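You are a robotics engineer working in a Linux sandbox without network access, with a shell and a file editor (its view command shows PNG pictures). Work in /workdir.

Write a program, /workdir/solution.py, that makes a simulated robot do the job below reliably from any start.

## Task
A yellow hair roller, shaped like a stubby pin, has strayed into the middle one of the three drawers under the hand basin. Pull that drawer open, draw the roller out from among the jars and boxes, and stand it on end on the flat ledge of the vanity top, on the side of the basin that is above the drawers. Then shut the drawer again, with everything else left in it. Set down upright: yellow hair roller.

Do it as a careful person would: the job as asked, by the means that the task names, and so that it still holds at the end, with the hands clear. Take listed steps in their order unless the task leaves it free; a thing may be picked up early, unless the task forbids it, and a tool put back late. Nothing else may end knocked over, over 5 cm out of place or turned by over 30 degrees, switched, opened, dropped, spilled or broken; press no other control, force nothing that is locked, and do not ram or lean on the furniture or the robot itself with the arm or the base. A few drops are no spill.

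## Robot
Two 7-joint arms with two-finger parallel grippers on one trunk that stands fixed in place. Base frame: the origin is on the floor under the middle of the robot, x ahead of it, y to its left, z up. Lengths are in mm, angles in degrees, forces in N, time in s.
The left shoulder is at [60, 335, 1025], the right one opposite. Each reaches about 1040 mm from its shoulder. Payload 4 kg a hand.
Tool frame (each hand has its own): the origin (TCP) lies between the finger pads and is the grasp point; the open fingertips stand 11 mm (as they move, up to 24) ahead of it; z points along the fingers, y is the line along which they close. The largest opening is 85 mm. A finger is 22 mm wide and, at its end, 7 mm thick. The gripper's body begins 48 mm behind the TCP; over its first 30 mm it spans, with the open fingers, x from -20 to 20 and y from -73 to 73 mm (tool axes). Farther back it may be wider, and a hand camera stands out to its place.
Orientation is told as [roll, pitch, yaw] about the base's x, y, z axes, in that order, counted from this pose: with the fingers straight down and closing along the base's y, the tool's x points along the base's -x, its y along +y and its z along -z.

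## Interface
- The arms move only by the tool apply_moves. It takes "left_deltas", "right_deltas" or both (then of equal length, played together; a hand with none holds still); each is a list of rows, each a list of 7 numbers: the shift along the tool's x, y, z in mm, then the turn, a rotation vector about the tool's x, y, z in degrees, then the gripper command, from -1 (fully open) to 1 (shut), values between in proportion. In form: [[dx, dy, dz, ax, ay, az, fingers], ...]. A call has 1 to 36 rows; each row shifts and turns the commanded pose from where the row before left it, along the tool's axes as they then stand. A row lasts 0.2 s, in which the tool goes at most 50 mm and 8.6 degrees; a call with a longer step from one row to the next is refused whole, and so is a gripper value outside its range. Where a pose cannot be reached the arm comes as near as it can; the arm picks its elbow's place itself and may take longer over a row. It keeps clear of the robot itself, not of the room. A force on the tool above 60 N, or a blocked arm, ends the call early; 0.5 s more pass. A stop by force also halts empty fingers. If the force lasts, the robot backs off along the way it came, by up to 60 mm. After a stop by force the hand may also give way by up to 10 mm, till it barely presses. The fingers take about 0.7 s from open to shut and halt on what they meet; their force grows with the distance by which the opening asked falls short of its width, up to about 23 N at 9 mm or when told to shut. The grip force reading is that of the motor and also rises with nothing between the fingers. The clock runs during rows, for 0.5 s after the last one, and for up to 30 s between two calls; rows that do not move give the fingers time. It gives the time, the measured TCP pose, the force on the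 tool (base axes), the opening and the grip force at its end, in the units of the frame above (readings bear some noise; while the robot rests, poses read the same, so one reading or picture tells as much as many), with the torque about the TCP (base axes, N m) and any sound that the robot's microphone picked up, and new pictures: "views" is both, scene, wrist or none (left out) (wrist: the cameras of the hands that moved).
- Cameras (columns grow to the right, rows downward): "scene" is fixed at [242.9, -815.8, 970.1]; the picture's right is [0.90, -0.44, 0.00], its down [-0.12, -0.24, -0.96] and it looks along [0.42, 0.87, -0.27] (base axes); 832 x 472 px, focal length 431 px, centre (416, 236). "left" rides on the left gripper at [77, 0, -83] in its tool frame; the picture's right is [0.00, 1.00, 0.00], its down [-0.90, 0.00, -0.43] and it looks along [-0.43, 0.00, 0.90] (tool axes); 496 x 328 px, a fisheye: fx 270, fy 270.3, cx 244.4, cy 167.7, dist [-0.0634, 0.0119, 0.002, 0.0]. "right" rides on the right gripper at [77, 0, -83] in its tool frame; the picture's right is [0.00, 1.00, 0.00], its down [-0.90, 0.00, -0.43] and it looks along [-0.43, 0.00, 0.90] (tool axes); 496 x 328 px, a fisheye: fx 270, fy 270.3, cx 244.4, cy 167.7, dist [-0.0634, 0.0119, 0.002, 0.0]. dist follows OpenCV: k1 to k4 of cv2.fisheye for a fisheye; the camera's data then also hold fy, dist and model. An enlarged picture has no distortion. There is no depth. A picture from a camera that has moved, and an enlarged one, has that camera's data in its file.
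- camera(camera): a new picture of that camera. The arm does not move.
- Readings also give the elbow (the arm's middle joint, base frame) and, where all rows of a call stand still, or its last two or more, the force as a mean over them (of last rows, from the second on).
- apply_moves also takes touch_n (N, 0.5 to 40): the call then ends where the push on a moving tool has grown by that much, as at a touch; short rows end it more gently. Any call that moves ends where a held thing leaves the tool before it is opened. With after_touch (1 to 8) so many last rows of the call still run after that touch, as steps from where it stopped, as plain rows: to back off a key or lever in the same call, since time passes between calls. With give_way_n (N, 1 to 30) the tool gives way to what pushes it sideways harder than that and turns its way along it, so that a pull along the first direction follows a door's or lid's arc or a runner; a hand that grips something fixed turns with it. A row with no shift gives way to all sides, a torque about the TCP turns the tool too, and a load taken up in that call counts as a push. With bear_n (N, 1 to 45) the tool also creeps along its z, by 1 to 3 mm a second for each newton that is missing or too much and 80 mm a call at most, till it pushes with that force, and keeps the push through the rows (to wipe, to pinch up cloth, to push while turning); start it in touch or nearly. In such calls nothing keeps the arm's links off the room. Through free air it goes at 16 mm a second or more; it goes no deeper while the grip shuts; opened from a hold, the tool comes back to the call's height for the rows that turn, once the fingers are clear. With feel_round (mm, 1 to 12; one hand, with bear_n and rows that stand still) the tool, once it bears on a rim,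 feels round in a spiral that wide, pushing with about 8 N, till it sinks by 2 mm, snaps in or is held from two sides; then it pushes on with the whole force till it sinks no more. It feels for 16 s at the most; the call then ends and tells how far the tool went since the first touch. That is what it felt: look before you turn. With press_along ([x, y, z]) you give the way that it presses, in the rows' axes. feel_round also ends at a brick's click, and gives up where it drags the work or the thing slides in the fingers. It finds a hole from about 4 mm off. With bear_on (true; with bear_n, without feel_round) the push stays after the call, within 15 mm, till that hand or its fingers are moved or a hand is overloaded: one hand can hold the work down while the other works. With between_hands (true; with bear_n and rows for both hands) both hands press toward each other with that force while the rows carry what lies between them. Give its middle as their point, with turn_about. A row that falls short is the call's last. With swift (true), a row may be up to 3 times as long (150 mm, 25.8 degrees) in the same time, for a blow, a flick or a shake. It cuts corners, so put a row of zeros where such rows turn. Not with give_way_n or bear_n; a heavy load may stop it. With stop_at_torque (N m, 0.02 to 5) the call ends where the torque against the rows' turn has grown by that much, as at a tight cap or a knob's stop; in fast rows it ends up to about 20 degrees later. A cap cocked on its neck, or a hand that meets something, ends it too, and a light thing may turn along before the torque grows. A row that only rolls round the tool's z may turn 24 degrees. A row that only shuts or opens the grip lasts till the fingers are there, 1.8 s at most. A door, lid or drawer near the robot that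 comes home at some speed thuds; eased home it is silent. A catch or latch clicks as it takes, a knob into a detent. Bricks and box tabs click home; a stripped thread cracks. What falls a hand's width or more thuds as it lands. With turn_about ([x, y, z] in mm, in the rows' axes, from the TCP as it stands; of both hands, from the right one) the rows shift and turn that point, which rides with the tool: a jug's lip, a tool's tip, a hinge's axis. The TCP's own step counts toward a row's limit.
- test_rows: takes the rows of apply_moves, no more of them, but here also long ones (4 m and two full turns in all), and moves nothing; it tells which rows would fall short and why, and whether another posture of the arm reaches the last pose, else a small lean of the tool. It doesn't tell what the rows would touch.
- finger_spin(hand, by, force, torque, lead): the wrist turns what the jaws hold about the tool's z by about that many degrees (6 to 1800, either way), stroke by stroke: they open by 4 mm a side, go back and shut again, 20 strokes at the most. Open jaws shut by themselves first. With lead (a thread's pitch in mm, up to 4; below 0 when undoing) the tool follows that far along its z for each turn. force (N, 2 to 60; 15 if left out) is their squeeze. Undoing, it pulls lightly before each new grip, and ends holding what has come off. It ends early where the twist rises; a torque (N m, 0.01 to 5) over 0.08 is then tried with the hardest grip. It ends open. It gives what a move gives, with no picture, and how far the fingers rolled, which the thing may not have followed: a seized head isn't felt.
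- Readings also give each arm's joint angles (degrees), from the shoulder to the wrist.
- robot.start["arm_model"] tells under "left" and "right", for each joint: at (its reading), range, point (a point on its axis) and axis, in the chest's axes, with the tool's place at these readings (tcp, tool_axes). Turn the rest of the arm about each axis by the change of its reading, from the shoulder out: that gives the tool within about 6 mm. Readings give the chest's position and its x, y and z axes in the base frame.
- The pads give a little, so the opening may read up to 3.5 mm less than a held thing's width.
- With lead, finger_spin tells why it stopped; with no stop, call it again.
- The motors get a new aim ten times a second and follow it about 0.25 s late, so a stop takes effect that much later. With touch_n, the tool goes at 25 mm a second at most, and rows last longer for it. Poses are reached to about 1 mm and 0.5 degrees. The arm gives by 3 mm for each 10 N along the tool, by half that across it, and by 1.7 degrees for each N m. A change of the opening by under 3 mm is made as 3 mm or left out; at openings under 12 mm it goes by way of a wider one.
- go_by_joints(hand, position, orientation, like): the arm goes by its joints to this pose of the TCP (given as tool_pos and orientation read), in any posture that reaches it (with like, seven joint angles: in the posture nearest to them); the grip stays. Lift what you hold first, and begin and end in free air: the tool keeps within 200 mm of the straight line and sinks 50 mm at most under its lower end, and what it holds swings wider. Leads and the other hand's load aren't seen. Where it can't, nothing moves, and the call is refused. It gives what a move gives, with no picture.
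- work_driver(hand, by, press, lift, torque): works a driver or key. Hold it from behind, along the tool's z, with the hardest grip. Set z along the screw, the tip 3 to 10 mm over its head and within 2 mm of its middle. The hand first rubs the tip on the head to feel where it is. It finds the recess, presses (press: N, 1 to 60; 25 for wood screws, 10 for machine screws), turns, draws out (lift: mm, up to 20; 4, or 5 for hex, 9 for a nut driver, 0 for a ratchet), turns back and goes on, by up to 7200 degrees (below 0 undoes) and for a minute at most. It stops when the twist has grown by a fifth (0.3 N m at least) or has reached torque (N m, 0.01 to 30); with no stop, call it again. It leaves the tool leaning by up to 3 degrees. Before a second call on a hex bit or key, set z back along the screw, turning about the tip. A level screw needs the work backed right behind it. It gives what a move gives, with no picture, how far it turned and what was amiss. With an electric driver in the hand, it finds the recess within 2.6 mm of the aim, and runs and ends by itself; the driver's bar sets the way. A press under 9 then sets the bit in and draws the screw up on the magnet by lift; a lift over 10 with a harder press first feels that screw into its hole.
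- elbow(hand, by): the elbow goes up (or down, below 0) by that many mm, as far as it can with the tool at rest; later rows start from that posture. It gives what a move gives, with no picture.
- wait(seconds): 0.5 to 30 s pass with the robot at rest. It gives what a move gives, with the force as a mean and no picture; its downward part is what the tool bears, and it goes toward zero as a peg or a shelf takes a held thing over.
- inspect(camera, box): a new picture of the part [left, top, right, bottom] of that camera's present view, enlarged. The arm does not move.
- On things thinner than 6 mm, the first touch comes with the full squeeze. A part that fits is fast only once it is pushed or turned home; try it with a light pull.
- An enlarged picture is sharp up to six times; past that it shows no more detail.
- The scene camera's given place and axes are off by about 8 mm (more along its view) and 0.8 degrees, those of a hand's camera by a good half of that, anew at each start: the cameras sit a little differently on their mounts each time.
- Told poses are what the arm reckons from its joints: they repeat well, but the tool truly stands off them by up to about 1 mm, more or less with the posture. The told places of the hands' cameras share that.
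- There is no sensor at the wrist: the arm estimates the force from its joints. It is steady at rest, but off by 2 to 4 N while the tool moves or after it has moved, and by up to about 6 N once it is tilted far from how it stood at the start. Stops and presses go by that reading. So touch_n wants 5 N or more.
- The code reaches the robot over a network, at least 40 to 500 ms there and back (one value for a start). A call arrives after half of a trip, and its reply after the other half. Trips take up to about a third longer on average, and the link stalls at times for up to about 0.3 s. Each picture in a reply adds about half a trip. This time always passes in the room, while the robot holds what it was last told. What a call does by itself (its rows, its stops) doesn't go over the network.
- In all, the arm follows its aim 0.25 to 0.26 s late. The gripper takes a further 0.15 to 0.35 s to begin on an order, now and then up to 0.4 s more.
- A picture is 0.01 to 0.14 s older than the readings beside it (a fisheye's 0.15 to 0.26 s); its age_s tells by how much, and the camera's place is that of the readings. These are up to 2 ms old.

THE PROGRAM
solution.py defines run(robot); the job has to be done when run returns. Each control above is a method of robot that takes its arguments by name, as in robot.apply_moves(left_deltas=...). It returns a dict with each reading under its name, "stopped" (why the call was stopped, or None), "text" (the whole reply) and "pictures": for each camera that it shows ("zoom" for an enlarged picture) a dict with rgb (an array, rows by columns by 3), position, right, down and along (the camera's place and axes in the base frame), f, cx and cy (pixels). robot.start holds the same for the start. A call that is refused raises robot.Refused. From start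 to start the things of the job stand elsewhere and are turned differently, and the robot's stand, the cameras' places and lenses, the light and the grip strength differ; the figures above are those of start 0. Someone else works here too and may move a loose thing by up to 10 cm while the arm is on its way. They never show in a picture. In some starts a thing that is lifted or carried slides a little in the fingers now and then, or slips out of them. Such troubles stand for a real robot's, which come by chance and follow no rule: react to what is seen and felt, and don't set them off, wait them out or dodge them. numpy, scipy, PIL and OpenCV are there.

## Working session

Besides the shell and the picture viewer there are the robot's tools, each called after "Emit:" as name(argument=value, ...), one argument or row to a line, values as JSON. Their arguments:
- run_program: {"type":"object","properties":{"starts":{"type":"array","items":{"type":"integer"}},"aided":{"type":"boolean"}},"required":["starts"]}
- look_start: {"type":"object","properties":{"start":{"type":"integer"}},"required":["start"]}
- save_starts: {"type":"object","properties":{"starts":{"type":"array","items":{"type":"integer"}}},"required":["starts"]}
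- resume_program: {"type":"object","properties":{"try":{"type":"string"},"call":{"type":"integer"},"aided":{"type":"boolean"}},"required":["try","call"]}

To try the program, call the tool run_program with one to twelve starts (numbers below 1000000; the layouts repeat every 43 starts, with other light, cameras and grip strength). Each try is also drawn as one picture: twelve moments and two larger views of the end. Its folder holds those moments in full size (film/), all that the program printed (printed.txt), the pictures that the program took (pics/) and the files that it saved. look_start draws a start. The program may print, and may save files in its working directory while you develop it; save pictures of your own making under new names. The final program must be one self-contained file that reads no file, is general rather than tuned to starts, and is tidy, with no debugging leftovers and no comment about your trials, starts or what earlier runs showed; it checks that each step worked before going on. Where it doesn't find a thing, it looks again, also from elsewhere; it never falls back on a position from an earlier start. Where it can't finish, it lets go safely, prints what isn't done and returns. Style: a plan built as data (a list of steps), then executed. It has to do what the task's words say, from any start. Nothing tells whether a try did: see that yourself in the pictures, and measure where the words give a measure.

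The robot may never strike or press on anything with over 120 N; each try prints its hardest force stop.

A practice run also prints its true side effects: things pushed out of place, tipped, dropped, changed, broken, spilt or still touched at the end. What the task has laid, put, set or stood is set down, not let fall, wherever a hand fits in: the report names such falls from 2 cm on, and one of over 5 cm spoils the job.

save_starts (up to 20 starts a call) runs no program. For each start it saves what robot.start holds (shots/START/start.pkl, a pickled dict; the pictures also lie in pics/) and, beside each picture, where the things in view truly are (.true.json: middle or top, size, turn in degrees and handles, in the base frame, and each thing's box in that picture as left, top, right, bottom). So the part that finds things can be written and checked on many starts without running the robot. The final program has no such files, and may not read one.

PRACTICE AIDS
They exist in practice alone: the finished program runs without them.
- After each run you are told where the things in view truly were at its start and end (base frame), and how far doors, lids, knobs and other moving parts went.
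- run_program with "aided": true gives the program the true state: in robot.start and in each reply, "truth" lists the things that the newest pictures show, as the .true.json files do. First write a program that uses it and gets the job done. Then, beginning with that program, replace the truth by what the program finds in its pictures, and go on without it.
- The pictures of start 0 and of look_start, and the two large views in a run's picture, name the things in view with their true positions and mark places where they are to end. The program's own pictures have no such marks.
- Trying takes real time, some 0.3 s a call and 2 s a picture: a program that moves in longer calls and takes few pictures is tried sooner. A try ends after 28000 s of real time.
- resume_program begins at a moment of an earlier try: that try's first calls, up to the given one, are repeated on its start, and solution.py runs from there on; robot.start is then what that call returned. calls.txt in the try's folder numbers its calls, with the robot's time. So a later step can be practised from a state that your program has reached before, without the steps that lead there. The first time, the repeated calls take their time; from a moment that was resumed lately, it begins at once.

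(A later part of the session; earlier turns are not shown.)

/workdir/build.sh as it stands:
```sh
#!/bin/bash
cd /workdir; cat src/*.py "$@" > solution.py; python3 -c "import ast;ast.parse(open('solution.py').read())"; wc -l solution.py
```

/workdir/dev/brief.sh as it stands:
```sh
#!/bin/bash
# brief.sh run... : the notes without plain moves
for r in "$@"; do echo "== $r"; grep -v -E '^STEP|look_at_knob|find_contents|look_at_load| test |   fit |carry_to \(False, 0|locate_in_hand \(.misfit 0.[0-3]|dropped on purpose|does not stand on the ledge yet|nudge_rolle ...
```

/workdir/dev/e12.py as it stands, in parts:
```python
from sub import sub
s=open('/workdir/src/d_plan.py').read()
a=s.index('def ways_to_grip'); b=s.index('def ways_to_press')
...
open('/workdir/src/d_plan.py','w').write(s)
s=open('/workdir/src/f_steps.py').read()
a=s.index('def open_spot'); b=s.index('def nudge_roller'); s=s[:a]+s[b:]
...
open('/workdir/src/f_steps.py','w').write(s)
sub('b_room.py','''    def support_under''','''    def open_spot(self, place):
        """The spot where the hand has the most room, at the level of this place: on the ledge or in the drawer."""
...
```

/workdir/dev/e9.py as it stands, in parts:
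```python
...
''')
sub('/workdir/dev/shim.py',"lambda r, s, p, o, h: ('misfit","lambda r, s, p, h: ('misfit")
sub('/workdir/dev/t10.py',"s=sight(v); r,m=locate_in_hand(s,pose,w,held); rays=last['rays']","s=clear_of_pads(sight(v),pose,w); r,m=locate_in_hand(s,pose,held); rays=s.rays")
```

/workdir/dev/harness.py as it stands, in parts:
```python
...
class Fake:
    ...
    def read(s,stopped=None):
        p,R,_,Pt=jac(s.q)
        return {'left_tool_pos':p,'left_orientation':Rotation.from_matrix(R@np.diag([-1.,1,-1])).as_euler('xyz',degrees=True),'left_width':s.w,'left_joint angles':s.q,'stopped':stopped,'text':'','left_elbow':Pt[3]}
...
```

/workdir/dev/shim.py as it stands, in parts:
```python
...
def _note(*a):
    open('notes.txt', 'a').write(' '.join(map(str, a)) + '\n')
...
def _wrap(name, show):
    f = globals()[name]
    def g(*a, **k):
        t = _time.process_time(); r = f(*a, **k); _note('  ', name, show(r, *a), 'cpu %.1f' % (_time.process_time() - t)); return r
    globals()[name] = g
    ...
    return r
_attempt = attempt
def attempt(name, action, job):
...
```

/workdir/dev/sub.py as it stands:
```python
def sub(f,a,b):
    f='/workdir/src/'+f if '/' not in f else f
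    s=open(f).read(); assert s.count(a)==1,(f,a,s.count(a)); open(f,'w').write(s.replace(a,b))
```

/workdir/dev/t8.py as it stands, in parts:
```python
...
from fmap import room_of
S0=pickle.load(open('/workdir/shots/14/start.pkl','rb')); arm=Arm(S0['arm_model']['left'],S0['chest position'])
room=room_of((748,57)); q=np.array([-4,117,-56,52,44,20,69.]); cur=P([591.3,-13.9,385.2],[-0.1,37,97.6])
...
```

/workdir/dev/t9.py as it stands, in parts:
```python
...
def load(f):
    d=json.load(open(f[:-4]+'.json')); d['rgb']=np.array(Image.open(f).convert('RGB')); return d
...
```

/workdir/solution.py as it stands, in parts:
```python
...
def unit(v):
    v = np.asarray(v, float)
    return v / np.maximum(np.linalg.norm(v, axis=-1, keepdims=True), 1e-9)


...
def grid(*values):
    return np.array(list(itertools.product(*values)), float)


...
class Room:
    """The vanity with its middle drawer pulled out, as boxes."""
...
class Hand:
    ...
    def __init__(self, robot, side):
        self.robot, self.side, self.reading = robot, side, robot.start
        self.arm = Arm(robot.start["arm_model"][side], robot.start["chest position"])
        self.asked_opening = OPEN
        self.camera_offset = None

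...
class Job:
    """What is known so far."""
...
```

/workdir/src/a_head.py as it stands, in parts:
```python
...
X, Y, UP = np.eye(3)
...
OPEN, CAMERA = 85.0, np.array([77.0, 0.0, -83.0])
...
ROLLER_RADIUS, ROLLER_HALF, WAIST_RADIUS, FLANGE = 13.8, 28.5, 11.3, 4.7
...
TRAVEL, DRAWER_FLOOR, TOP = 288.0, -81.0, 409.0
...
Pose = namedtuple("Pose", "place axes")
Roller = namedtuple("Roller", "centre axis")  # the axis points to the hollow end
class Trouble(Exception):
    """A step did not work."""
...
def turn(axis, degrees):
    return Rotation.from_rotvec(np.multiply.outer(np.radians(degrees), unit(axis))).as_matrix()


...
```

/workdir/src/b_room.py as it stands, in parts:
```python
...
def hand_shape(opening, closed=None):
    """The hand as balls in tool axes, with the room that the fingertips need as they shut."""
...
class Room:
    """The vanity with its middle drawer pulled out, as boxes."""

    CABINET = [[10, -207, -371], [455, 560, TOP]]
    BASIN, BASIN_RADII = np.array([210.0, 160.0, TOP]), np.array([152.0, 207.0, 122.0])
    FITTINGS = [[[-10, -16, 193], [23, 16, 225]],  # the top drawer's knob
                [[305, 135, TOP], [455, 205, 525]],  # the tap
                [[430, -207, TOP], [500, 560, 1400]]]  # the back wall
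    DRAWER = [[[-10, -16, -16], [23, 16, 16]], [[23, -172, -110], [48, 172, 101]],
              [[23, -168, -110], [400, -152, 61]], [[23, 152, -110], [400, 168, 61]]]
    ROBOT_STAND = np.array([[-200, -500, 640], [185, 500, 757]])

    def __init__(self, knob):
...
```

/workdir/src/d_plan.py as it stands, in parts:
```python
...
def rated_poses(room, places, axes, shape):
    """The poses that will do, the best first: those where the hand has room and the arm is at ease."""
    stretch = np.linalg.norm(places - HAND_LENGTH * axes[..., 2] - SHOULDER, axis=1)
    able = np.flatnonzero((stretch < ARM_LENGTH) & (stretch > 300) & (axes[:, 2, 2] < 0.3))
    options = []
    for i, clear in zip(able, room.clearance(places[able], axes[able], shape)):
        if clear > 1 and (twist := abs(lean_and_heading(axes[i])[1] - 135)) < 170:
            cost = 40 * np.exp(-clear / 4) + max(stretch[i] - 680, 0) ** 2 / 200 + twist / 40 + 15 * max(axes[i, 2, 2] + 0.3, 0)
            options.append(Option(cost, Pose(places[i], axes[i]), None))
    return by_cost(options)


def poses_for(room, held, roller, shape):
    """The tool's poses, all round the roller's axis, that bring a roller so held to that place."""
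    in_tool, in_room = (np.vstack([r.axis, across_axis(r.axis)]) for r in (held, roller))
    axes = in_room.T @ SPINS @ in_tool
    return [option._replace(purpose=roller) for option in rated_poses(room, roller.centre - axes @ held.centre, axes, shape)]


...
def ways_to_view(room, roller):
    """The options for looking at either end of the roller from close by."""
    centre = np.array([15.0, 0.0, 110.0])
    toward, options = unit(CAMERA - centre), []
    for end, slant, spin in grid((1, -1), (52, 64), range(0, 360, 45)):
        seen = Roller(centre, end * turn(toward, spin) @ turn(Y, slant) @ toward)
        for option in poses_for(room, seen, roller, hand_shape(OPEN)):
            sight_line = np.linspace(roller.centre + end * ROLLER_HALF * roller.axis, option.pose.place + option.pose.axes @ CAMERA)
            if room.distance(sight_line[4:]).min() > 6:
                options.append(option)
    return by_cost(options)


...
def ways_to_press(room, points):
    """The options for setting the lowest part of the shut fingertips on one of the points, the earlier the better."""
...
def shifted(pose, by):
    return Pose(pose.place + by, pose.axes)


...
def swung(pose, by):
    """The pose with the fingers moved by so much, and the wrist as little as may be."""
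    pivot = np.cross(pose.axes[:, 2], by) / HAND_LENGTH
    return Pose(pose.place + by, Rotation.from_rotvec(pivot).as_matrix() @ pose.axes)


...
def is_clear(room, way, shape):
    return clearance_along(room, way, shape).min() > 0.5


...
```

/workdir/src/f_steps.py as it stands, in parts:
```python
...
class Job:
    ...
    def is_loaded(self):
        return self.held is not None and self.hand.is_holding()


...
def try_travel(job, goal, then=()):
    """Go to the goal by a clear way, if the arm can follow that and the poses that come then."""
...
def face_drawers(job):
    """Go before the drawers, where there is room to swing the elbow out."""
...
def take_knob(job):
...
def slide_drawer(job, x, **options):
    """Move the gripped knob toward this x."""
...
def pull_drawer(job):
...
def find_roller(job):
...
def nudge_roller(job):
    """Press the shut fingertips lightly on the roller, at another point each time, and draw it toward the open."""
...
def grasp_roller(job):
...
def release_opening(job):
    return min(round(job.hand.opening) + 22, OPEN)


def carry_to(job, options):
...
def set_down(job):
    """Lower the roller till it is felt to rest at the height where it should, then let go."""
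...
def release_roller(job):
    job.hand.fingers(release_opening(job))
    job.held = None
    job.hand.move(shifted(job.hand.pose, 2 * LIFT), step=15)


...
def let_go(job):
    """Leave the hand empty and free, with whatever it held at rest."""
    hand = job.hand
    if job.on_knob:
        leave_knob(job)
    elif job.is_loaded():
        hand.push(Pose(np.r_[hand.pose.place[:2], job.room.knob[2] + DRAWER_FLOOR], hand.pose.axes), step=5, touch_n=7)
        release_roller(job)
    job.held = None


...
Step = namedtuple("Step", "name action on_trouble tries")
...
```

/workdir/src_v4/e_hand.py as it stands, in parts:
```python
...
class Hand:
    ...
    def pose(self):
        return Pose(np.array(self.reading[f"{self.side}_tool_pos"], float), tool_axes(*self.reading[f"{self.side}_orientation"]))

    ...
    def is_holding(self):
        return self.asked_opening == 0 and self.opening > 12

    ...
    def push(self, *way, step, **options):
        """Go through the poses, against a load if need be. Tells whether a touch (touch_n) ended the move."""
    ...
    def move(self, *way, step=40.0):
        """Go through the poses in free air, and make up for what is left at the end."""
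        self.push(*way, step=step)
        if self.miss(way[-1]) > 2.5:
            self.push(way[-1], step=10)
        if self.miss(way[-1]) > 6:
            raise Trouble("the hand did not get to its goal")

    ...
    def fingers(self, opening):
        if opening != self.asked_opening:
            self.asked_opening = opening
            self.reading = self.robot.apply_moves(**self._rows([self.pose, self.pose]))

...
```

```bash
cd /workdir/dev; cat cur.py | cut -c1-200 | head -30; grep -n look_at_knob ../runs/025_start15/notes.txt | cut -c1-150; sed -n 44,50p ../runs/025_start15/calls.txt; ls ../shots | tr '\n' ' '; grep -l resume ../runs/*/solution.py 2>/dev/null; tail -25 ../runs/020_start19/solution.py
```

```text
"""Take the yellow hair roller out of the vanity's middle drawer and stand it on the ledge.

The left hand does the work, guided by its own camera; the right hand keeps out of its way.
Lengths are in mm, angles in degrees, places in the robot's base frame.
"""
import itertools
from collections import namedtuple

import cv2
import numpy as np
from scipy.ndimage import map_coordinates
from scipy.optimize import least_squares, minimize
from scipy.spatial.transform import Rotation

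X, Y, UP = np.eye(3)

# The roller: a spool that fills a cylinder of this size.
ROLLER_RADIUS, ROLLER_HALF = 14.0, 28.5
WAIST_RADIUS, FLANGE = 11.0, 5.0

# The vanity, measured from the middle drawer's knob (x into it, y to the left, z up).
KNOB_RADIUS, KNOB_HEIGHT, KNOB_SPACING = 16.0, 371.0, 209.0
TRAVEL = 288.0
FACE_X = 23.0
DRAWER_FLOOR, TOP_Z = -81.0, 409.0


class Trouble(Exception):
    """A step did not work."""

7:   look_at_knob (array([746.3,  58.5, 371. ]), array([-6.8, -3.9,  5.5]), 'TRUE', [[748.0, 57.0, 371.0]]) cpu 0.3
9:   look_at_knob (array([746.2,  57.2, 371. ]), array([-6.8, -3.9,  5.5]), 'TRUE', [[748.0, 57.0, 371.0]]) cpu 0.0
19:   look_at_knob (array([458.4,  57.4, 371. ]), array([-6.8, -3.9,  5.5]), 'TRUE', [[460.0, 57.0, 371.0]]) cpu 0.1
44 69.5 s inspect
45 70.2 s test_rows
46 73.2 s apply_moves
47 73.8 s test_rows
48 79.1 s apply_moves
49 81.0 s apply_moves
50 81.4 s camera
0 1 10 11 12 13 14 15 16 17 18 19 2 20 21 22 23 24 25 26 27 28 29 3 30 31 4 5 6 7 8 9     job, names = Job(robot), [step.name for step in PLAN]
    failures, index = dict.fromkeys(names, 0), 0
    while index < len(PLAN):
        step = PLAN[index]
        if attempt(step.name, step.action, job):
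            index += 1
            continue
        attempt("let go", let_go, job)
        failures[step.name] += 1
        index = names.index(step.on_trouble)
        if failures[step.name] == TRIES_PER_STEP:
            print("Not done:", "; ".join(names[index:]))
            return
    print("The roller stands on the ledge and the drawer is shut.")

def run(robot):
    hand = Hand(robot, "left"); hand.asked_opening = 47.6
    hand.push(shifted(hand.pose, -16 * UP), step=8)
    hand.fingers(0)
    print(hand.reading['clock'], hand.reading['left_width'], hand.reading['left_force'])
    for i in range(12):
        r = robot.apply_moves(**hand._rows(subdivide([hand.pose, shifted(hand.pose, 35 * UP)], 15, 7)), views='wrist'); hand.reading = r
        t = [t for t in r['truth'] if 'yellow' in t['name']]
        print(r['clock'], r['left_tool_pos'], r['left_width'], r['left_grip_force'], t and np.round(np.array(t[0]['centre']) - r['left_tool_pos']), r['stopped'])
        if r['stopped']: break
```

```bash
cd /workdir; cat > dev/resume.py <<'EOF'


# ======== development: begin in the middle of the plan
import pickle as _pickle
_init = Job.__init__
def _resumed(job, robot):
    robot.start = dict(robot.start, arm_model=_pickle.load(open('/workdir/shots/14/start.pkl', 'rb'))['arm_model'])
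    _init(job, robot)
    job.room = Room(np.array(KNOB_, float)); job.knob = job.room.open_knob.copy(); job.hand.camera_offset = np.array(OFFSET_)
    job.hand.asked_opening = 0 if job.hand.opening < 35 else round(job.hand.opening)
Job.__init__ = _resumed
PLAN = PLAN[4:] + [s._replace(action=lambda job: None) for s in PLAN[:4]]
EOF
cat > buildres.sh <<'EOF'
#!/bin/bash
# buildres.sh run [extra files]: takes knob and camera offset from that run's notes
cd /workdir; R=$1; shift
python3 - "$R" <<'PY'
import re,sys,pickle
L=open(f'/workdir/runs/{sys.argv[1]}/notes.txt').read()
m=re.findall(r"look_at_knob \(array\((\[.*?\])\), array\((\[.*?\])\)",L)
s=open('/workdir/dev/resume.py').read().replace('KNOB_',m[1][0]).replace('OFFSET_',m[1][1])
am=pickle.load(open('/workdir/shots/14/start.pkl','rb'))['arm_model']
import json,numpy as np
s=s.replace("_pickle.load(open('/workdir/shots/14/start.pkl', 'rb'))['arm_model']",json.dumps(am,default=lambda a:np.asarray(a).tolist()))
open('/tmp/resume.py','w').write(s)
PY
./build.sh dev/shim.py /tmp/resume.py "$@"
EOF
chmod +x buildres.sh; cd dev; python3 - <<'EOF'
from sub import sub
sub('d_plan.py','''    centre = np.array([15.0, 0.0, 110.0])
    toward, options = unit(CAMERA - centre), []
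    for end, slant, spin in grid((1, -1), (52, 64), range(0, 360, 45)):
        seen''','''    options = []
    for end, depth, slant, spin in grid((1, -1), (110, 180), (54, 68), range(0, 360, 45)):
        centre = np.array([10.0, 0.0, depth])
        toward = unit(CAMERA - centre)
        seen''')
EOF
cd ..; ./buildres.sh 025_start15; tail -12 solution.py | cut -c1-150
```

```text
1245 solution.py


# ======== development: begin in the middle of the plan
import pickle as _pickle
_init = Job.__init__
def _resumed(job, robot):
    robot.start = dict(robot.start, arm_model={"left": {"at": [-17.7, 39.82, -54.66, 81.41, 32.65, 75.39, 141.22], "range": [[-175.0, 175.0], [-126.0,
    _init(job, robot)
    job.room = Room(np.array([746.2,  57.2, 371. ], float)); job.knob = job.room.open_knob.copy(); job.hand.camera_offset = np.array([-6.8, -3.9,  5.5
    job.hand.asked_opening = 0 if job.hand.opening < 35 else round(job.hand.opening)
Job.__init__ = _resumed
PLAN = PLAN[4:] + [s._replace(action=lambda job: None) for s in PLAN[:4]]
```

Emit:
resume_program(
  try="025_start15",
  call=46,
  aided=true,
)

```text
start 15: the program crashed; ended at 73 s after 0 calls; force stops 0; side effects: none; picture: runs/026_start15/film.png
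truly, at the start (base frame, mm): vanity second drawer middle [913.0, 57.0, 344.0], slid to 0.0 (shut 0.0, open 288.0); vanity top top [981.0, -73.0, 780.0], turned -90.0 degrees
truly, at the end (base frame, mm): vanity second drawer middle [625.0, 57.0, 344.0], slid to 288.0 (shut 0.0, open 288.0); vanity top top [981.0, -73.0, 780.0], turned -90.0 degrees; cotton buds middle [561.0, 58.0, 310.0], turned -90.0 degrees; cotton buds middle [634.0, 56.0, 310.0], turned -87.0 degrees; cotton buds middle [706.0, 55.0, 310.0], turned -88.0 degrees; lid middle [566.0, 159.0, 354.0], turned -54.0 degrees; lid middle [650.0, 161.0, 354.0], turned -53.0 degrees; cold cream middle [566.0, 159.0, 324.0], turned -54.0 degrees; sticking plasters middle [812.0, -40.0, 340.0], turned -90.0 degrees; sticking plasters middle [812.0, 60.0, 340.0], turned -90.0 degrees; vanity top drawer middle [902.0, 57.0, 541.0], slid to 0.0 (shut 0.0, open 288.0); sticking plasters middle [812.0, 160.0, 340.0], turned -90.0 degrees; rose soap middle [964.0, 157.0, 510.0], turned -89.0 degrees
truly, parts that move: vanity second drawer slides from 0 (shut) to 288 (open) mm: 0 at the start, 0 to 288 on the way, 288 at the end; vanity top drawer slides from 0 (shut) to 288 (open) mm: 0 at the start, 0 to 0 on the way, 0 at the end; vanity door turns from 0 (shut) to 92 (open) degrees: 0 at the start, 0 to 0 on the way, 0 at the end; vanity lowest drawer slides from 0 (shut) to 288 (open) mm: 0 at the start, 0 to 0 on the way, 0 at the end
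solution.py")["run"](Robot())
  File "solution.py", line 1232, in run
    def run(robot): _run(_Spy(robot))
                    ~~~~^^^^^^^^^^^^^
  File "solution.py", line 1170, in run
    job, names = Job(robot), [step.name for step in PLAN]
                 ~~~^^^^^^^
  File "solution.py", line 1240, in _resumed
    robot.start = dict(robot.start, arm_model={"left": {"at": [-17.7, 39.82, -54.66, 81.41, 32.65, 75.39, 141.22], "range": [[-175.0, 175.0], [-126.0, 126.0], [-175.0, 175.0], [2.0, 145.0], [-175.0, 175.0], [-117.0, 117.0], [-175.0, 175.0]], "point": [[60.0, 330.0, -128.4], [58.4, 335.1, 0.0], [184.8, 382.2, 161.6], [310.4, 418.4, 326.5], [465.1, 287.4, 277.4], [544.9, 223.1, 250.8], [544.9, 222.9, 83.3]], "axis": [[0.0, 0.0, -1.0], [-0.3041, 0.9526, 0.0], [0.6101, 0.1947, 0.7681], [0.421, 0.7415, -0.5224], [0.7549, -0.6058, -0.2515], [0.6258, 0.78, -0.0003], [0.0005, -0.0007, -1.0]], "slides": [false, false, false, false, false, false, false], "tcp": [545.0, 222.8, -58.7], "tool_axes": [[-1.0, -0.0007, -0.0005], [-0.0007, 1.0, -0.0007], [0.0005, -0.0007, -1.0]]}, "right": {"at": [-15.79, 31.59, -48.68, 88.98, 24.63, 70.62, 143.06], "range": [[-175.0, 175.0], [-126.0, 126.0], [-175.0, 175.0], [2.0, 145.0], [-175.0, 175.0], [-117.0, 117.0], [-175.0, 175.0]], "point": [[60.0, -330.0, -128.4], [58.5, -335.2, 0.0], [162.8, -371.3, 179.2], [266.1, -396.1, 360.9], [420.6, -272.8, 294.5], [500.4, -212.6, 259.5], [500.4, -212.3, 92.0]], "axis": [[0.0, 0.0, 1.0], [0.2721, 0.9623, 0.0], [-0.504, 0.1425, -0.8518], [-0.4359, 0.8095, 0.3934], [-0.7544, -0.567, 0.3306], [-0.6008, 0.7994, 0.0001], [-0.0009, -0.0008, 1.0]], "slides": [false, false, false, false, false, false, false], "tcp": [500.6, -212.2, -50.0], "tool_axes": [[-1.0, 0.0003, -0.0009], [0.0003, 1.0, 0.0008],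 [0.0009, 0.0008, -1.0]]}})
                                                                                                                                                                                                                                                                                                                                                                                                                                                                                                                                                                                                                           ^^^^^
NameError: name 'false' is not defined. Did you mean: 'False'?
```

```bash
cd /workdir; sed -i 's/^import pickle as _pickle$/false = False/' dev/resume.py; ./buildres.sh 025_start15
```

```text
1245 solution.py
```

Emit:
resume_program(
  try="025_start15",
  call=46,
  aided=true,
)

```text
start 15: the program ran to its end; ended at 413 s after 175 calls; force stops 0; side effects: none; picture: runs/027_start15/film.png
truly, at the start (base frame, mm): vanity second drawer middle [913.0, 57.0, 344.0], slid to 0.0 (shut 0.0, open 288.0); vanity top top [981.0, -73.0, 780.0], turned -90.0 degrees
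truly, at the end (base frame, mm): vanity second drawer middle [913.0, 57.0, 344.0], slid to 0.0 (shut 0.0, open 288.0); yellow hair roller middle [850.0, -62.0, 808.0], turned 39.0 degrees; vanity top top [981.0, -73.0, 780.0], turned -90.0 degrees; vanity top drawer middle [902.0, 57.0, 541.0], slid to 0.0 (shut 0.0, open 288.0); vanity door middle [782.0, 409.0, 372.0], turned to 0.0 degrees (shut 0.0, open 92.0)
truly, parts that move: vanity second drawer slides from 0 (shut) to 288 (open) mm: 0 at the start, 0 to 288 on the way, 0 at the end; vanity top drawer slides from 0 (shut) to 288 (open) mm: 0 at the start, 0 to 0 on the way, 0 at the end; vanity lowest drawer slides from 0 (shut) to 288 (open) mm: 0 at the start, 0 to 0 on the way, 0 at the end; vanity door turns from 0 (shut) to 92 (open) degrees: 0 at the start, 0 to 0 on the way, 0 at the end; basin mixer lever turns from 0 (shut) to 26 (open) degrees: -0 at the start, -0 to -0 on the way, -0 at the end
Could not find the roller: stopped in row 14 (left hand): the held thing left the tool; the commanded pose is now the measured one.
Could not check that it stands: the roller does not stand on the ledge yet.
Could not check that it stands: the roller does not stand on the ledge yet.
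Could not set it down: stopped in row 5 (left hand): the held thing left the tool; the commanded pose is now the measured one.
Could not carry it to the ledge: the hand is empty.
The roller stands on the ledge and the drawer is shut.
```

```bash
cd /workdir; W=170 dev/brief.sh 027_start15; grep -n -B12 -A3 "FAILED find the roller" runs/027_start15/notes.txt | cut -c1-200
```

```text
== 027_start15
FAILED find the roller : stopped in row 14 the held thing left the tool
 loc a[-89 46 0], rel, [94, -66, -67], 0.40, 3 t90
 hold c[-16. 0. 19.] a[-100 0 0], open 36 cost 14, clear, ([2])) 
 to c[598 -40 303] a[-50 -87 0] [-4., -7., 0.], head 240)) 
 loc a[49 87 0], rel, [143, -95, -67], 0.35, 3 t90
 hold c[ 2. 0. 19.] a[-100 0 0], open 48 cost 6, clear, ([7])) 
 hold c[-5 1 19. ] a[-98 19 0], open 42 cost 18, clear, ([3])) 
 to c[598 -40 303] a[ 0 -100 0] [-1., -7., 0.], head 270)) 
 loc a[ -1 100 0], rel, [142, -95, -67], 0.34, 3 t90
 hold c[16 0. 14] a[-97 0 26], open 48 cost 11, clear, ([8])) 
 to c[818 -62 808] a[ 0 0 100] [ -0., -105., 0.], head 0)) 
 locate_in_hand (0.50, c[818 -63 843] a[ 2 0 100] t1
FAILED set it down : stopped in row 5 the held thing left the tool
FAILED carry it to the ledge : the hand is empty
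 loc a[ 0 0 100], rel, [363, -112, 438], 0.20, 2 t0
 hold c[-7 0. 15] a[ 71 0 -71], open 48 cost 3, clear, ([19])) 
 to c[851 -62 808] a[ 0 0 100] [-31., -32., 0.], head 135)) 
 loc a[ 0 0 100], rel, [392, -119, 438], 0.24, 2 t0
1-STEP find the roller
2-    2 apply 32 t 81.4 [596.5, -27.2, 482.2] [-1.3, 12.7, 110.9] F [-0.3, -0.5, -0.3] w 0.0 J [ 22  88 -18  61  24  23  26] stopped in row 14 (left hand): the held thing left the tool; the commanded 
3:FAILED find the roller : stopped in row 14 (left hand): the held thing left the tool; the commanded pose is now the
4-STEP find the roller
5-    4 apply 18 t 86.5 [608.3, -3.0, 620.6] [0.0, 0.0, -0.1] F [-0.7, -1.4, -0.8] w 0.0 J [ 16  81 -40  56  48  57 125] 
6-    5 apply 1 t 88.4 [608.8, -2.6, 621.1] [0.0, 0.0, -0.1] F [-0.7, -1.2, -0.6] w 85.0 J [ 16  81 -40  56  48  57 125] 
```

```bash
cd /workdir/dev; python3 - <<'EOF'
from sub import sub
sub('f_steps.py','''    elif job.is_loaded():
        hand.push(Pose(np.r_[hand.pose.place[:2], job.room.knob[2] + DRAWER_FLOOR], hand.pose.axes), step=5, touch_n=7)
        release_roller(job)
    job.held = None
''','''    elif job.held is not None:
        if hand.is_holding():
            hand.push(Pose(np.r_[hand.pose.place[:2], job.room.floor], hand.pose.axes), step=5, touch_n=7)
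        release_roller(job)
''')
EOF
cat > exp2.py <<'EOF'


# ======== development: put the roller in a chosen state, then try things on it
def _put(job, goals):
    shape = hand_shape(release_opening(job), job.hand.opening)
    for goal in goals:
        if carry_to(job, poses_for(job.room, job.held, goal, shape)):
            set_down(job); return
    _note('could not put')
def _lean(job):
    o = job.room.open_knob; t = np.radians(38)
    _put(job, [Roller(o + [x, -123 + dy, DRAWER_FLOOR + 31], np.cos(t) * UP + np.sin(t) * turn(UP, yaw) @ X) for dy in (0, 4, 8) for yaw in (270, 255, 285, 240, 300) for x in (110, 130, 150)])
    for _ in range(4):
        find_roller(job); nudge_roller(job)
    find_roller(job); grasp_roller(job)
    _put(job, [Roller(o + [x, -100, DRAWER_FLOOR + ROLLER_RADIUS], a) for x in (80, 95, 110, 130, 150) for a in (Y, -Y)])
    for step in (45, 25):
        find_roller(job)
        face_drawers(job); take_knob(job); slide_drawer(job, job.knob[0] + 90, step=step); _note('JOG', step); pull_drawer(job)
    find_roller(job); grasp_roller(job)
PLAN.insert(6, Step('experiment', _lean, 'find the roller', 1))
EOF
cd ..; ./build.sh dev/shim.py dev/exp2.py
```

```text
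1254 solution.py
```

Emit:
run_program(
  starts=[20,15],
  aided=true,
)

```text
start 20: the program ran to its end; ended at 443 s after 321 calls; force stops 0; side effects: none; picture: runs/028_start20/film.png
truly, at the start (base frame, mm): vanity second drawer middle [863.0, 57.0, 344.0], slid to 0.0 (shut 0.0, open 288.0); vanity top top [931.0, -73.0, 780.0], turned -90.0 degrees
truly, at the end (base frame, mm): vanity second drawer middle [863.0, 57.0, 344.0], slid to 0.0 (shut 0.0, open 288.0); yellow hair roller middle [768.0, -63.0, 808.0], turned 59.0 degrees; vanity top top [931.0, -73.0, 780.0], turned -90.0 degrees; vanity top drawer middle [852.0, 57.0, 541.0], slid to 0.0 (shut 0.0, open 288.0); rose soap middle [914.0, 157.0, 510.0], turned -89.0 degrees; vanity door middle [732.0, 409.0, 372.0], turned to 0.0 degrees (shut 0.0, open 92.0)
truly, parts that move: vanity second drawer slides from 0 (shut) to 288 (open) mm: 0 at the start, 0 to 288 on the way, 0 at the end; vanity top drawer slides from 0 (shut) to 288 (open) mm: 0 at the start, 0 to 0 on the way, 0 at the end; vanity door turns from 0 (shut) to 92 (open) degrees: 0 at the start, 0 to 0 on the way, 0 at the end; vanity lowest drawer slides from 0 (shut) to 288 (open) mm: 0 at the start, 0 to 0 on the way, 0 at the end; basin mixer lever turns from 0 (shut) to 26 (open) degrees: -0 at the start, -0 to -0 on the way, -0 at the end
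The roller stands on the ledge and the drawer is shut.

start 15: the program ran to its end; ended at 543 s after 320 calls; force stops 0; side effects: none; picture: runs/028_start15/film.png
truly, at the start (base frame, mm): vanity second drawer middle [913.0, 57.0, 344.0], slid to 0.0 (shut 0.0, open 288.0); vanity top top [981.0, -73.0, 780.0], turned -90.0 degrees
truly, at the end (base frame, mm): vanity second drawer middle [913.0, 57.0, 344.0], slid to 0.0 (shut 0.0, open 288.0); yellow hair roller middle [818.0, -62.0, 808.0], turned 165.0 degrees; vanity top top [981.0, -73.0, 780.0], turned -90.0 degrees; vanity top drawer middle [902.0, 57.0, 541.0], slid to 0.0 (shut 0.0, open 288.0); vanity door middle [782.0, 409.0, 372.0], turned to 0.0 degrees (shut 0.0, open 92.0)
truly, parts that move: vanity second drawer slides from 0 (shut) to 288 (open) mm: 0 at the start, 0 to 288 on the way, 0 at the end; vanity top drawer slides from 0 (shut) to 288 (open) mm: 0 at the start, 0 to 0 on the way, 0 at the end; vanity door turns from 0 (shut) to 92 (open) degrees: 0 at the start, 0 to 0 on the way, 0 at the end; vanity lowest drawer slides from 0 (shut) to 288 (open) mm: 0 at the start, 0 to 0 on the way, 0 at the end; basin mixer lever turns from 0 (shut) to 26 (open) degrees: -0 at the start, -0 to -0 on the way, -0 at the end
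The roller stands on the ledge and the drawer is shut.
```

```bash
cd /workdir; W=170 dev/brief.sh 028_start20 028_start15
```

```text
== 028_start20
 loc a[ 0 0 100], rel, [114, -108, -52], 0.21, 3 t0
 hold c[-1 0. 13] a[ 60 0 -80], open 48 cost 1, clear, ([10.])) 
could not put
 loc a[ 0 0 100], rel, [117, -110, -52], 0.21, 3 t0
 loc a[79 61 0], rel, [148, -84, -67], 0.33, 3 t90
 loc a[79 61 0], rel, [138, -86, -67], 0.32, 3 t90
 loc a[80 61 0], rel, [136, -85, -67], 0.32, 3 t90
 loc a[80 60 0], rel, [140, -93, -67], 0.33, 3 t90
 hold c[-2. 0. 19.] a[100 0 0], open 48 cost 6, clear, ([5])) 
could not put
 loc a[80 60 0], rel, [139, -92, -67], 0.33, 3 t90
JOG 45
 loc a[80 60 0], rel, [139, -92, -67], 0.32, 3 t90
JOG 25
 loc a[80 60 0], rel, [139, -92, -67], 0.34, 3 t90
 hold c[-2. 0. 19.] a[100 0 0], open 48 cost 6, clear, ([5])) 
 to c[769 -62 808] a[ 0 0 100] [-24., -88., 0.], head 165)) 
 loc a[ 0 0 100], rel, [359, -119, 438], 0.20, 2 t0
== 028_start15
 loc a[ 0 0 100], rel, [116, -120, -52], 0.26, 3 t0
 hold c[-6. 0. 20.] a[ 60 0 -80], open 48 cost 4, clear, ([3])) 
could not put
 loc a[ 0 0 100], rel, [116, -119, -52], 0.26, 3 t0
 loc a[71 70 0], rel, [142, -93, -67], 0.33, 3 t90
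 loc a[77 63 0], rel, [131, -106, -67], 0.35, 3 t90
 loc a[74 68 0], rel, [135, -103, -67], 0.34, 3 t90
 loc a[72 69 0], rel, [160, -87, -67], 0.34, 3 t90
 hold c[ 5 1 19. ] a[98 19 0], open 42 cost 18, clear, ([2])) 
 hold c[ 5 1 19. ] a[98 19 0], open 42 cost 18, clear, ([4])) 
could not put
 loc a[56 83 0], rel, [161, -89, -67], 0.34, 3 t90
JOG 45
 loc a[56 83 0], rel, [158, -89, -67], 0.33, 3 t90
JOG 25
 loc a[56 83 0], rel, [158, -88, -67], 0.36, 3 t90
 hold c[ 6. 0. 19.] a[100 0 0], open 36 cost 11, clear, ([6])) 
 to c[819 -63. 808] a[ 0 0 100] [-12., -90., 0.], head 173)) 
 loc a[ 0 0 100], rel, [358, -118, 438], 0.24, 2 t0
```

```bash
cd /workdir/dev; cat > exp3.py <<'EOF'


# ======== development: put the roller in a chosen state, then let the plan cope
def _put(job, goals):
    shape = hand_shape(release_opening(job), job.hand.opening)
    for goal in goals:
        if carry_to(job, poses_for(job.room, job.held, goal, shape)):
            return True
    _note('could not put')
def _topple(job, d):
    room = job.room
    room.open_spot = lambda place: place + d
    nudge_roller(job); del room.open_spot
    find_roller(job)
    for _ in range(2):
        if 0.1 < abs(job.roller.axis[2]) < 0.97:
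            _note('LEANING NUDGE'); nudge_roller(job); find_roller(job)
def wall(job): _topple(job, np.array([0, -50., 0]))
def corner(job): _topple(job, np.array([-50., -30, 0]))
def _tip(job, at, yaws):
    grasp_roller(job); t = np.radians(38)
    if _put(job, [Roller(job.room.knob + [*at, TOP + 31], np.cos(t) * UP + np.sin(t) * turn(UP, yaw) @ X) for yaw in yaws]):
        set_down(job)
    raise Trouble('experiment over')
def tipback(job): _tip(job, (80, -120), (180, 200, 160))
def tipleft(job): _tip(job, (90, -130), (90, 120, 60, 140))
def tipright(job): _tip(job, (90, -115), (270, 240, 300, 210))
def tipahead(job): _tip(job, (80, -120), (0, 30, 330, 60))
def basin(job):
    grasp_roller(job)
    if _put(job, [Roller(job.room.knob + [x, y, TOP + z], UP) for z in (-20, 0, 20) for x, y in ((130, 90), (110, 120))]):
        release_roller(job)
    raise Trouble('experiment over')
def inverted(job):
    _topple(job, np.array([50., 20, 0]))
    job.roller = Roller(job.roller.centre, -job.roller.axis)
_WHICH = WHICH
def _experiment(job):
    if not _WHICH: return
    name = min(_WHICH, key=lambda w: np.linalg.norm(np.array(w[0]) - job.robot.start['left_tool_pos']))[1]
    _WHICH.clear(); _note('EXPERIMENT', name); globals()[name](job)
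PLAN.insert(5, Step('experiment', _experiment, 'find the roller', 3))
EOF
cat > ../buildexp.sh <<'EOF'
#!/bin/bash
# buildexp.sh start:experiment ...
cd /workdir; python3 - "$@" <<'PY'
import sys,pickle
w=[([float(v) for v in pickle.load(open(f'shots/{a.split(":")[0]}/start.pkl','rb'))['left_tool_pos']],a.split(':')[1]) for a in sys.argv[1:]]
open('/tmp/exp.py','w').write(open('dev/exp3.py').read().replace('= WHICH','= '+repr(w)))
PY
./build.sh dev/shim.py /tmp/exp.py
EOF
chmod +x ../buildexp.sh; python3 - <<'EOF'
from sub import sub
sub('/workdir/dev/shim.py',"_attempt = attempt","_wrap('look_at_end', lambda r, job: '%.2f' % r)\n_attempt = attempt")
EOF
cd ..; ./buildexp.sh 6:wall 15:corner 17:tipback 20:basin 21:tipleft 23:inverted
```

```text
1276 solution.py
```

Emit:
run_program(
  starts=[6,15,17,20,21,23],
  aided=true,
)

```text
start 6: the program ran to its end; ended at 146 s after 98 calls; force stops 0; side effects: none; picture: runs/029_start6/film.png
truly, at the start (base frame, mm): vanity second drawer middle [863.0, 107.0, 344.0], slid to 0.0 (shut 0.0, open 288.0); vanity top top [931.0, -23.0, 780.0], turned -90.0 degrees
truly, at the end (base frame, mm): vanity second drawer middle [863.0, 107.0, 344.0], slid to 0.0 (shut 0.0, open 288.0); yellow hair roller middle [806.0, -13.0, 808.0], turned 114.0 degrees; vanity top top [931.0, -23.0, 780.0], turned -90.0 degrees; vanity top drawer middle [852.0, 107.0, 541.0], slid to 0.0 (shut 0.0, open 288.0); rose soap middle [914.0, 207.0, 510.0], turned -89.0 degrees; vanity door middle [732.0, 459.0, 372.0], turned to 0.0 degrees (shut 0.0, open 92.0)
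truly, parts that move: vanity second drawer slides from 0 (shut) to 288 (open) mm: 0 at the start, 0 to 288 on the way, 0 at the end; vanity top drawer slides from 0 (shut) to 288 (open) mm: 0 at the start, 0 to 0 on the way, 0 at the end; vanity door turns from 0 (shut) to 92 (open) degrees: 0 at the start, 0 to 0 on the way, 0 at the end; vanity lowest drawer slides from 0 (shut) to 288 (open) mm: 0 at the start, 0 to 0 on the way, 0 at the end; basin mixer lever turns from 0 (shut) to 26 (open) degrees: -0 at the start, -0 to -0 on the way, -0 at the end
The roller stands on the ledge and the drawer is shut.

start 15: the program ran to its end; ended at 197 s after 120 calls; force stops 0; side effects: none; picture: runs/029_start15/film.png
truly, at the start (base frame, mm): vanity second drawer middle [913.0, 57.0, 344.0], slid to 0.0 (shut 0.0, open 288.0); vanity top top [981.0, -73.0, 780.0], turned -90.0 degrees
truly, at the end (base frame, mm): vanity second drawer middle [913.0, 57.0, 344.0], slid to 0.0 (shut 0.0, open 288.0); yellow hair roller middle [851.0, -61.0, 808.0], turned -156.0 degrees; vanity top top [981.0, -73.0, 780.0], turned -90.0 degrees; vanity top drawer middle [902.0, 57.0, 541.0], slid to 0.0 (shut 0.0, open 288.0); vanity door middle [782.0, 409.0, 372.0], turned to 0.0 degrees (shut 0.0, open 92.0)
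truly, parts that move: vanity second drawer slides from 0 (shut) to 288 (open) mm: 0 at the start, 0 to 288 on the way, 0 at the end; vanity top drawer slides from 0 (shut) to 288 (open) mm: 0 at the start, 0 to 0 on the way, 0 at the end; vanity door turns from 0 (shut) to 92 (open) degrees: 0 at the start, 0 to 0 on the way, 0 at the end; vanity lowest drawer slides from 0 (shut) to 288 (open) mm: 0 at the start, 0 to 0 on the way, 0 at the end; basin mixer lever turns from 0 (shut) to 26 (open) degrees: -0 at the start, -0 to -0 on the way, -0 at the end
Could not carry it to the ledge: stopped in row 30 (left hand): the held thing left the tool; the commanded pose is now the measured one.
The roller stands on the ledge and the drawer is shut.

start 17: the program ran to its end; ended at 172 s after 109 calls; force stops 0; side effects: none; picture: runs/029_start17/film.png
truly, at the start (base frame, mm): vanity second drawer middle [813.0, 7.0, 344.0], slid to 0.0 (shut 0.0, open 288.0); vanity top top [881.0, -123.0, 780.0], turned -90.0 degrees
truly, at the end (base frame, mm): vanity second drawer middle [813.0, 7.0, 344.0], slid to 0.0 (shut 0.0, open 288.0); yellow hair roller middle [751.0, -114.0, 808.0], turned 157.0 degrees; vanity top top [881.0, -123.0, 780.0], turned -90.0 degrees; vanity top drawer middle [802.0, 7.0, 541.0], slid to 0.0 (shut 0.0, open 288.0); vanity door middle [682.0, 359.0, 372.0], turned to 0.0 degrees (shut 0.0, open 92.0)
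truly, parts that move: vanity second drawer slides from 0 (shut) to 288 (open) mm: 0 at the start, 0 to 288 on the way, 0 at the end; vanity top drawer slides from 0 (shut) to 288 (open) mm: 0 at the start, 0 to 0 on the way, 0 at the end; vanity door turns from 0 (shut) to 92 (open) degrees: 0 at the start, 0 to 0 on the way, 0 at the end; vanity lowest drawer slides from 0 (shut) to 288 (open) mm: 0 at the start, 0 to 0 on the way, 0 at the end; basin mixer lever turns from 0 (shut) to 26 (open) degrees: -0 at the start, -0 to -0 on the way, -0 at the end; brown hair clip jaw turns from 0 (shut) to 40 (open) degrees: -0 at the start, -0 to -0 on the way, -0 at the end
Could not experiment: experiment over.
The roller stands on the ledge and the drawer is shut.

start 20: the program ran to its end; ended at 1333 s after 763 calls; force stops 0; side effects: yellow hair roller tipped; yellow hair roller was dropped, not set down; yellow hair roller was let fall 12 cm into its place; picture: runs/029_start20/film.png
truly, at the start (base frame, mm): vanity second drawer middle [863.0, 57.0, 344.0], slid to 0.0 (shut 0.0, open 288.0); vanity top top [931.0, -73.0, 780.0], turned -90.0 degrees
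truly, at the end (base frame, mm): vanity second drawer middle [575.0, 57.0, 344.0], slid to 288.0 (shut 0.0, open 288.0); yellow hair roller middle [896.0, 156.0, 669.0], turned -138.0 degrees; vanity top top [931.0, -73.0, 780.0], turned -90.0 degrees; vanity top drawer middle [852.0, 57.0, 541.0], slid to 0.0 (shut 0.0, open 288.0); basin mixer lever middle [1092.0, 227.0, 863.0], turned to -0.0 degrees (shut 0.0, open 26.0); sticking plasters middle [752.0, 160.0, 340.0], turned -90.0 degrees; sticking plasters middle [752.0, 60.0, 340.0], turned -90.0 degrees
truly, parts that move: vanity second drawer slides from 0 (shut) to 288 (open) mm: 0 at the start, 0 to 288 on the way, 288 at the end; vanity top drawer slides from 0 (shut) to 288 (open) mm: 0 at the start, 0 to 0 on the way, 0 at the end; vanity door turns from 0 (shut) to 92 (open) degrees: 0 at the start, 0 to 0 on the way, 0 at the end; vanity lowest drawer slides from 0 (shut) to 288 (open) mm: 0 at the start, 0 to 0 on the way, 0 at the end; basin mixer lever turns from 0 (shut) to 26 (open) degrees: -0 at the start, -0 to -0 on the way, -0 at the end
s no room for the fingers round the roller.
Could not grasp the roller: there was no room for the fingers round the roller.
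Could not grasp the roller: there was no room for the fingers round the roller.
Could not grasp the roller: there was no room for the fingers round the roller.
Could not grasp the roller: there was no room for the fingers round the roller.
Could not grasp the roller: there was no room for the fingers round the roller.
Could not grasp the roller: there was no room for the fingers round the roller.
Could not grasp the roller: there was no room for the fingers round the roller.
Could not grasp the roller: there was no room for the fingers round the roller.
Could not grasp the roller: there was no room for the fingers round the roller.
Could not grasp the roller: there was no room for the fingers round the roller.
Could not grasp the roller: there was no room for the fingers round the roller.
Could not grasp the roller: there was no room for the fingers round the roller.
Could not grasp the roller: there was no room for the fingers round the roller.
Could not grasp the roller: there was no room for the fingers round the roller.
Could not grasp the roller: there was no room for the fingers round the roller.
Could not grasp the roller: there was no room for the fingers round the roller.
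Could not grasp the roller: there was no room for the fingers round the roller.
Could not grasp the roller: there was no room for the fingers round the roller.
Could not grasp the roller: there was no room for the fingers round the roller.
Could not grasp the roller: there was no room for the fingers round the roller.
Could not grasp the roller: there was no room for the fingers round the roller.
Could not grasp the roller: there was no room for the fingers round the roller.
Could not grasp the roller: there was no room for the fingers round the roller.
Could not grasp the roller: there was no room for the fingers round the roller.
Could not grasp the roller: there was no room for the fingers round the roller.
Could not grasp the roller: there was no room for the fingers round the roller.
Could not grasp the roller: there was no room for the fingers round the roller.
Could not grasp the roller: there was no room for the fingers round the roller.
Not done: find the roller; experiment; grasp the roller; carry it to the ledge; set it down; look at it again; check that it stands; return to the drawer; take the knob again; push the drawer shut; withdraw the hand

start 21: the program ran to its end; ended at 411 s after 205 calls; force stops 0; side effects: none; picture: runs/029_start21/film.png
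truly, at the start (base frame, mm): vanity second drawer middle [913.0, 57.0, 344.0], slid to 0.0 (shut 0.0, open 288.0); vanity top top [981.0, -73.0, 780.0], turned -90.0 degrees
truly, at the end (base frame, mm): vanity second drawer middle [913.0, 57.0, 344.0], slid to 0.0 (shut 0.0, open 288.0); yellow hair roller middle [850.0, -64.0, 808.0], turned -142.0 degrees; vanity top top [981.0, -73.0, 780.0], turned -90.0 degrees; vanity top drawer middle [902.0, 57.0, 541.0], slid to 0.0 (shut 0.0, open 288.0); vanity door middle [782.0, 409.0, 372.0], turned to 0.0 degrees (shut 0.0, open 92.0)
truly, parts that move: vanity second drawer slides from 0 (shut) to 288 (open) mm: 0 at the start, 0 to 288 on the way, 0 at the end; vanity top drawer slides from 0 (shut) to 288 (open) mm: 0 at the start, 0 to 0 on the way, 0 at the end; vanity door turns from 0 (shut) to 92 (open) degrees: 0 at the start, 0 to 0 on the way, 0 at the end; vanity lowest drawer slides from 0 (shut) to 288 (open) mm: 0 at the start, 0 to 0 on the way, 0 at the end; basin mixer lever turns from 0 (shut) to 26 (open) degrees: -0 at the start, -0 to -0 on the way, -0 at the end; brown hair clip jaw turns from 0 (shut) to 40 (open) degrees: -0 at the start, -0 to -0 on the way, -0 at the end
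Could not experiment: experiment over.
Could not check that it stands: the roller does not stand on the ledge yet.
Could not check that it stands: the roller does not stand on the ledge yet.
Could not check that it stands: the roller does not stand on the ledge yet.
The roller stands on the ledge and the drawer is shut.

start 23: the program ran to its end; ended at 260 s after 139 calls; force stops 0; side effects: none; picture: runs/029_start23/film.png
truly, at the start (base frame, mm): vanity second drawer middle [863.0, 107.0, 344.0], slid to 0.0 (shut 0.0, open 288.0); vanity top top [931.0, -23.0, 780.0], turned -90.0 degrees
truly, at the end (base frame, mm): vanity second drawer middle [863.0, 107.0, 344.0], slid to 0.0 (shut 0.0, open 288.0); yellow hair roller middle [767.0, -13.0, 808.0], turned -105.0 degrees; vanity top top [931.0, -23.0, 780.0], turned -90.0 degrees; vanity top drawer middle [852.0, 107.0, 541.0], slid to 0.0 (shut 0.0, open 288.0); vanity door middle [732.0, 459.0, 372.0], turned to 0.0 degrees (shut 0.0, open 92.0)
truly, parts that move: vanity second drawer slides from 0 (shut) to 288 (open) mm: 0 at the start, 0 to 288 on the way, 0 at the end; vanity top drawer slides from 0 (shut) to 288 (open) mm: 0 at the start, 0 to 0 on the way, 0 at the end; vanity door turns from 0 (shut) to 92 (open) degrees: 0 at the start, 0 to 0 on the way, 0 at the end; vanity lowest drawer slides from 0 (shut) to 288 (open) mm: 0 at the start, 0 to 0 on the way, 0 at the end; basin mixer lever turns from 0 (shut) to 26 (open) degrees: -0 at the start, -0 to -0 on the way, -0 at the end; brown hair clip jaw turns from 0 (shut) to 40 (open) degrees: -0 at the start, -0 to -0 on the way, -0 at the end
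Could not check that it stands: the roller does not stand on the ledge yet.
The roller stands on the ledge and the drawer is shut.
```

```bash
cd /workdir; W=150 dev/brief.sh 029_start6 029_start15 029_start17 029_start21 029_start23; W=150 dev/brief.sh 029_start20 | head -14
```

```text
== 029_start6
 loc a[ 0 0 100], rel, [132, -136, -52], 0.19, 3 t0
EXPERIMENT wall
 loc a[ 0 0 100], rel, [132, -136, -52], 0.21, 3 t0
 hold c[-1 0. 20] a[ 71 0 -71], open 48 cost 6, clear, ([4])) 
 to c[805 -14 808] a[ 0 0 100] [-30., -31., 0.], head 135)) 
 loc a[ 0 0 100], rel, [395, -118, 438], 0.21, 2 t0
== 029_start15
 loc a[ 0 0 100], rel, [116, -120, -52], 0.24, 3 t0
EXPERIMENT corner
 loc a[ 0 0 100], rel, [116, -120, -52], 0.23, 3 t0
 hold c[-6. 0. 20.] a[ 60 0 -80], open 48 cost 4, clear, ([4])) 
FAILED carry it to the ledge : stopped in row 30 the held thing left the tool
 loc a[ 0 0 100], rel, [381, -114, 438], 0.22, 2 t0
 hold c[-7 0. 15] a[ 71 0 -71], open 48 cost 3, clear, ([19])) 
 to c[851 -62 808] a[ 0 0 100] [-31., -31., 0.], head 135)) 
 loc a[ 0 0 100], rel, [392, -119, 438], 0.20, 2 t0
== 029_start17
 loc a[ 0 0 100], rel, [107, -94, -52], 0.22, 3 t0
EXPERIMENT tipback
 hold c[-1. 0. 16] a[ 50 0 -87], open 48 cost 2, clear, ([14])) 
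 to c[ 726 -113 811. ] a[-62 0 79] [ 0., -69., 0.], head 180)) 
FAILED experiment : experiment over
 loc a[100 0 0], rel, [365, -118, 423], 0.29, 2 t90
 hold c[-1 0. 19] a[ 93 0 -37], open 48 cost 6, clear, ([5])) 
 to c[ 751 -113 808] a[ 0 0 100] [-48., -48., 0.], head 135)) 
 loc a[ 0 0 100], rel, [393, -119, 438], 0.22, 2 t0
== 029_start21
 loc a[ 0 0 100], rel, [114, -110, -52], 0.24, 3 t0
EXPERIMENT tipleft
 hold c[-1. 0. 20] a[ 50 0 -87], open 48 cost 5, clear, ([8])) 
 to c[833 -71 811. ] a[ 0 62 79] [-61., -22., 0.], head 134)) 
FAILED experiment : experiment over
 loc a[ 2 100 0], rel, [370, -119, 423], 0.31, 2 t90
 hold c[ 0. 0. 19.] a[ 0 -100 0], open 77 cost 7, clear, ([6])) 
 locate_in_hand (0.43, c[827 -61 828] a[ 2 100 0] t90
 to c[848 -61 793] a[50 87 0] [-19., -33., 0.], head 150)) 
 loc a[50 87 0], rel, [392, -118, 423], 0.35, 2 t90
 look_at_end 0.39 
 hold c[ 0. 0. 19.] a[ 0 -100 0], open 77 cost 7, clear, ([6])) 
 to c[848 -61 793] a[-50 -87 0] [-19., -33., 0.], head -30)) 
 loc a[51 86 0], rel, [390, -116, 423], 0.34, 2 t90
 look_at_end -0.04 
 hold c[ 0. 0. 19.] a[ 0 100 0], open 77 cost 7, clear, ([6])) 
 locate_in_hand (0.45, c[847 -58 827] a[-50 -86 0] t90
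 to c[848 -61 793] a[-87 -50 0] [-39., -22., 0.], head 120)) 
 loc a[87 50 0], rel, [393, -119, 423], 0.33, 2 t90
 look_at_end -0.37 
 hold c[-1 0 20] a[ 59 -19 -78], open 60 cost 14, clear, ([1])) 
 to c[848 -61 808] a[ 0 0 100] [-18., -32., 0.], head 150)) 
 loc a[ 0 0 100], rel, [395, -120, 438], 0.22, 2 t0
== 029_start23
 loc a[ 0 0 100], rel, [140, -124, -52], 0.21, 3 t0
EXPERIMENT inverted
 loc a[91 41 0], rel, [179, -104, -67], 0.35, 3 t90
 look_at_end 0.14 
 hold c[ 9 1 19. ] a[-98 -19 0], open 42 cost 19, clear, ([4.])) 
 to c[767 -13 808] a[ 0 0 100] [ 24., -90., 0.], head 15)) 
 loc a[ 0 0 100], rel, [360, -118, 438], 0.19, 2 t180
 hold c[ 2. 0. 19.] a[-100 0 0], open 48 cost 6, clear, ([10])) 
 to c[767 -13 808] a[ 0 0 100] [ 12., -90., 0.], head 8)) 
 loc a[ 0 0 100], rel, [361, -118, 438], 0.19, 2 t0
== 029_start20
 loc a[ 0 0 100], rel, [114, -108, -52], 0.21, 3 t0
EXPERIMENT basin
 hold c[-1 0. 13] a[ 60 0 -80], open 48 cost 1, clear, ([9])) 
 to c[827 147 760. ] a[ 0 0 100] [ 14., -34., 0.], head 203)) 
FAILED experiment : experiment over
 loc a[99 14 3], rel, [519, 127, 297], 0.22, 2 t90
FAILED grasp the roller : NUDGE
 loc a[99 10 2], rel, [504, 115, 297], 0.26, 2 t90
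FAILED grasp the roller : NUDGE
 loc a[100 6 2], rel, [494, 101, 296], 0.29, 2 t90
FAILED grasp the roller : NUDGE
 loc a[98 17 2], rel, [495, 101, 295], 0.30, 2 t90
FAILED grasp the roller : NUDGE
```

```bash
cd /workdir/dev; python3 - <<'EOF'
from sub import sub
sub('b_room.py','207.0, 122.0]','207.0, 132.0]')
sub('/workdir/dev/exp3.py','''    room.open_spot = lambda place: place + d
    nudge_roller(job); del room.open_spot
''','''    d = unit(d); hand = job.hand; hand.fingers(0); c = job.roller.centre
    for _, pose, _ in ways_to_press(room, [c + 20 * UP - 27 * d]):
        way = [shifted(pose, 40 * UP), pose, swung(pose, 29 * d)]
        if is_clear(room, way, hand_shape(0)) and try_travel(job, way[0]):
            hand.move(*way[1:], step=6); hand.move(pose, way[0], step=10); break
''')
EOF
cd ..; grep -l "hair clip" shots/*/pics/*.true.json | head -3; python3 - <<'EOF'
import json,glob
for f in sorted(glob.glob('/workdir/shots/*/pics/*.true.json')):
    d=json.load(open(f)); d=d if isinstance(d,list) else d.get('things',d)
    for t in d:
        if 'clip' in t['name'] and 'jaw' not in t['name']: print(f[15:],t.get('centre'))
EOF
./buildexp.sh 20:wall 15:corner 18:corner 21:basin 14:basin 16:tipright
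```

```text
1279 solution.py
```

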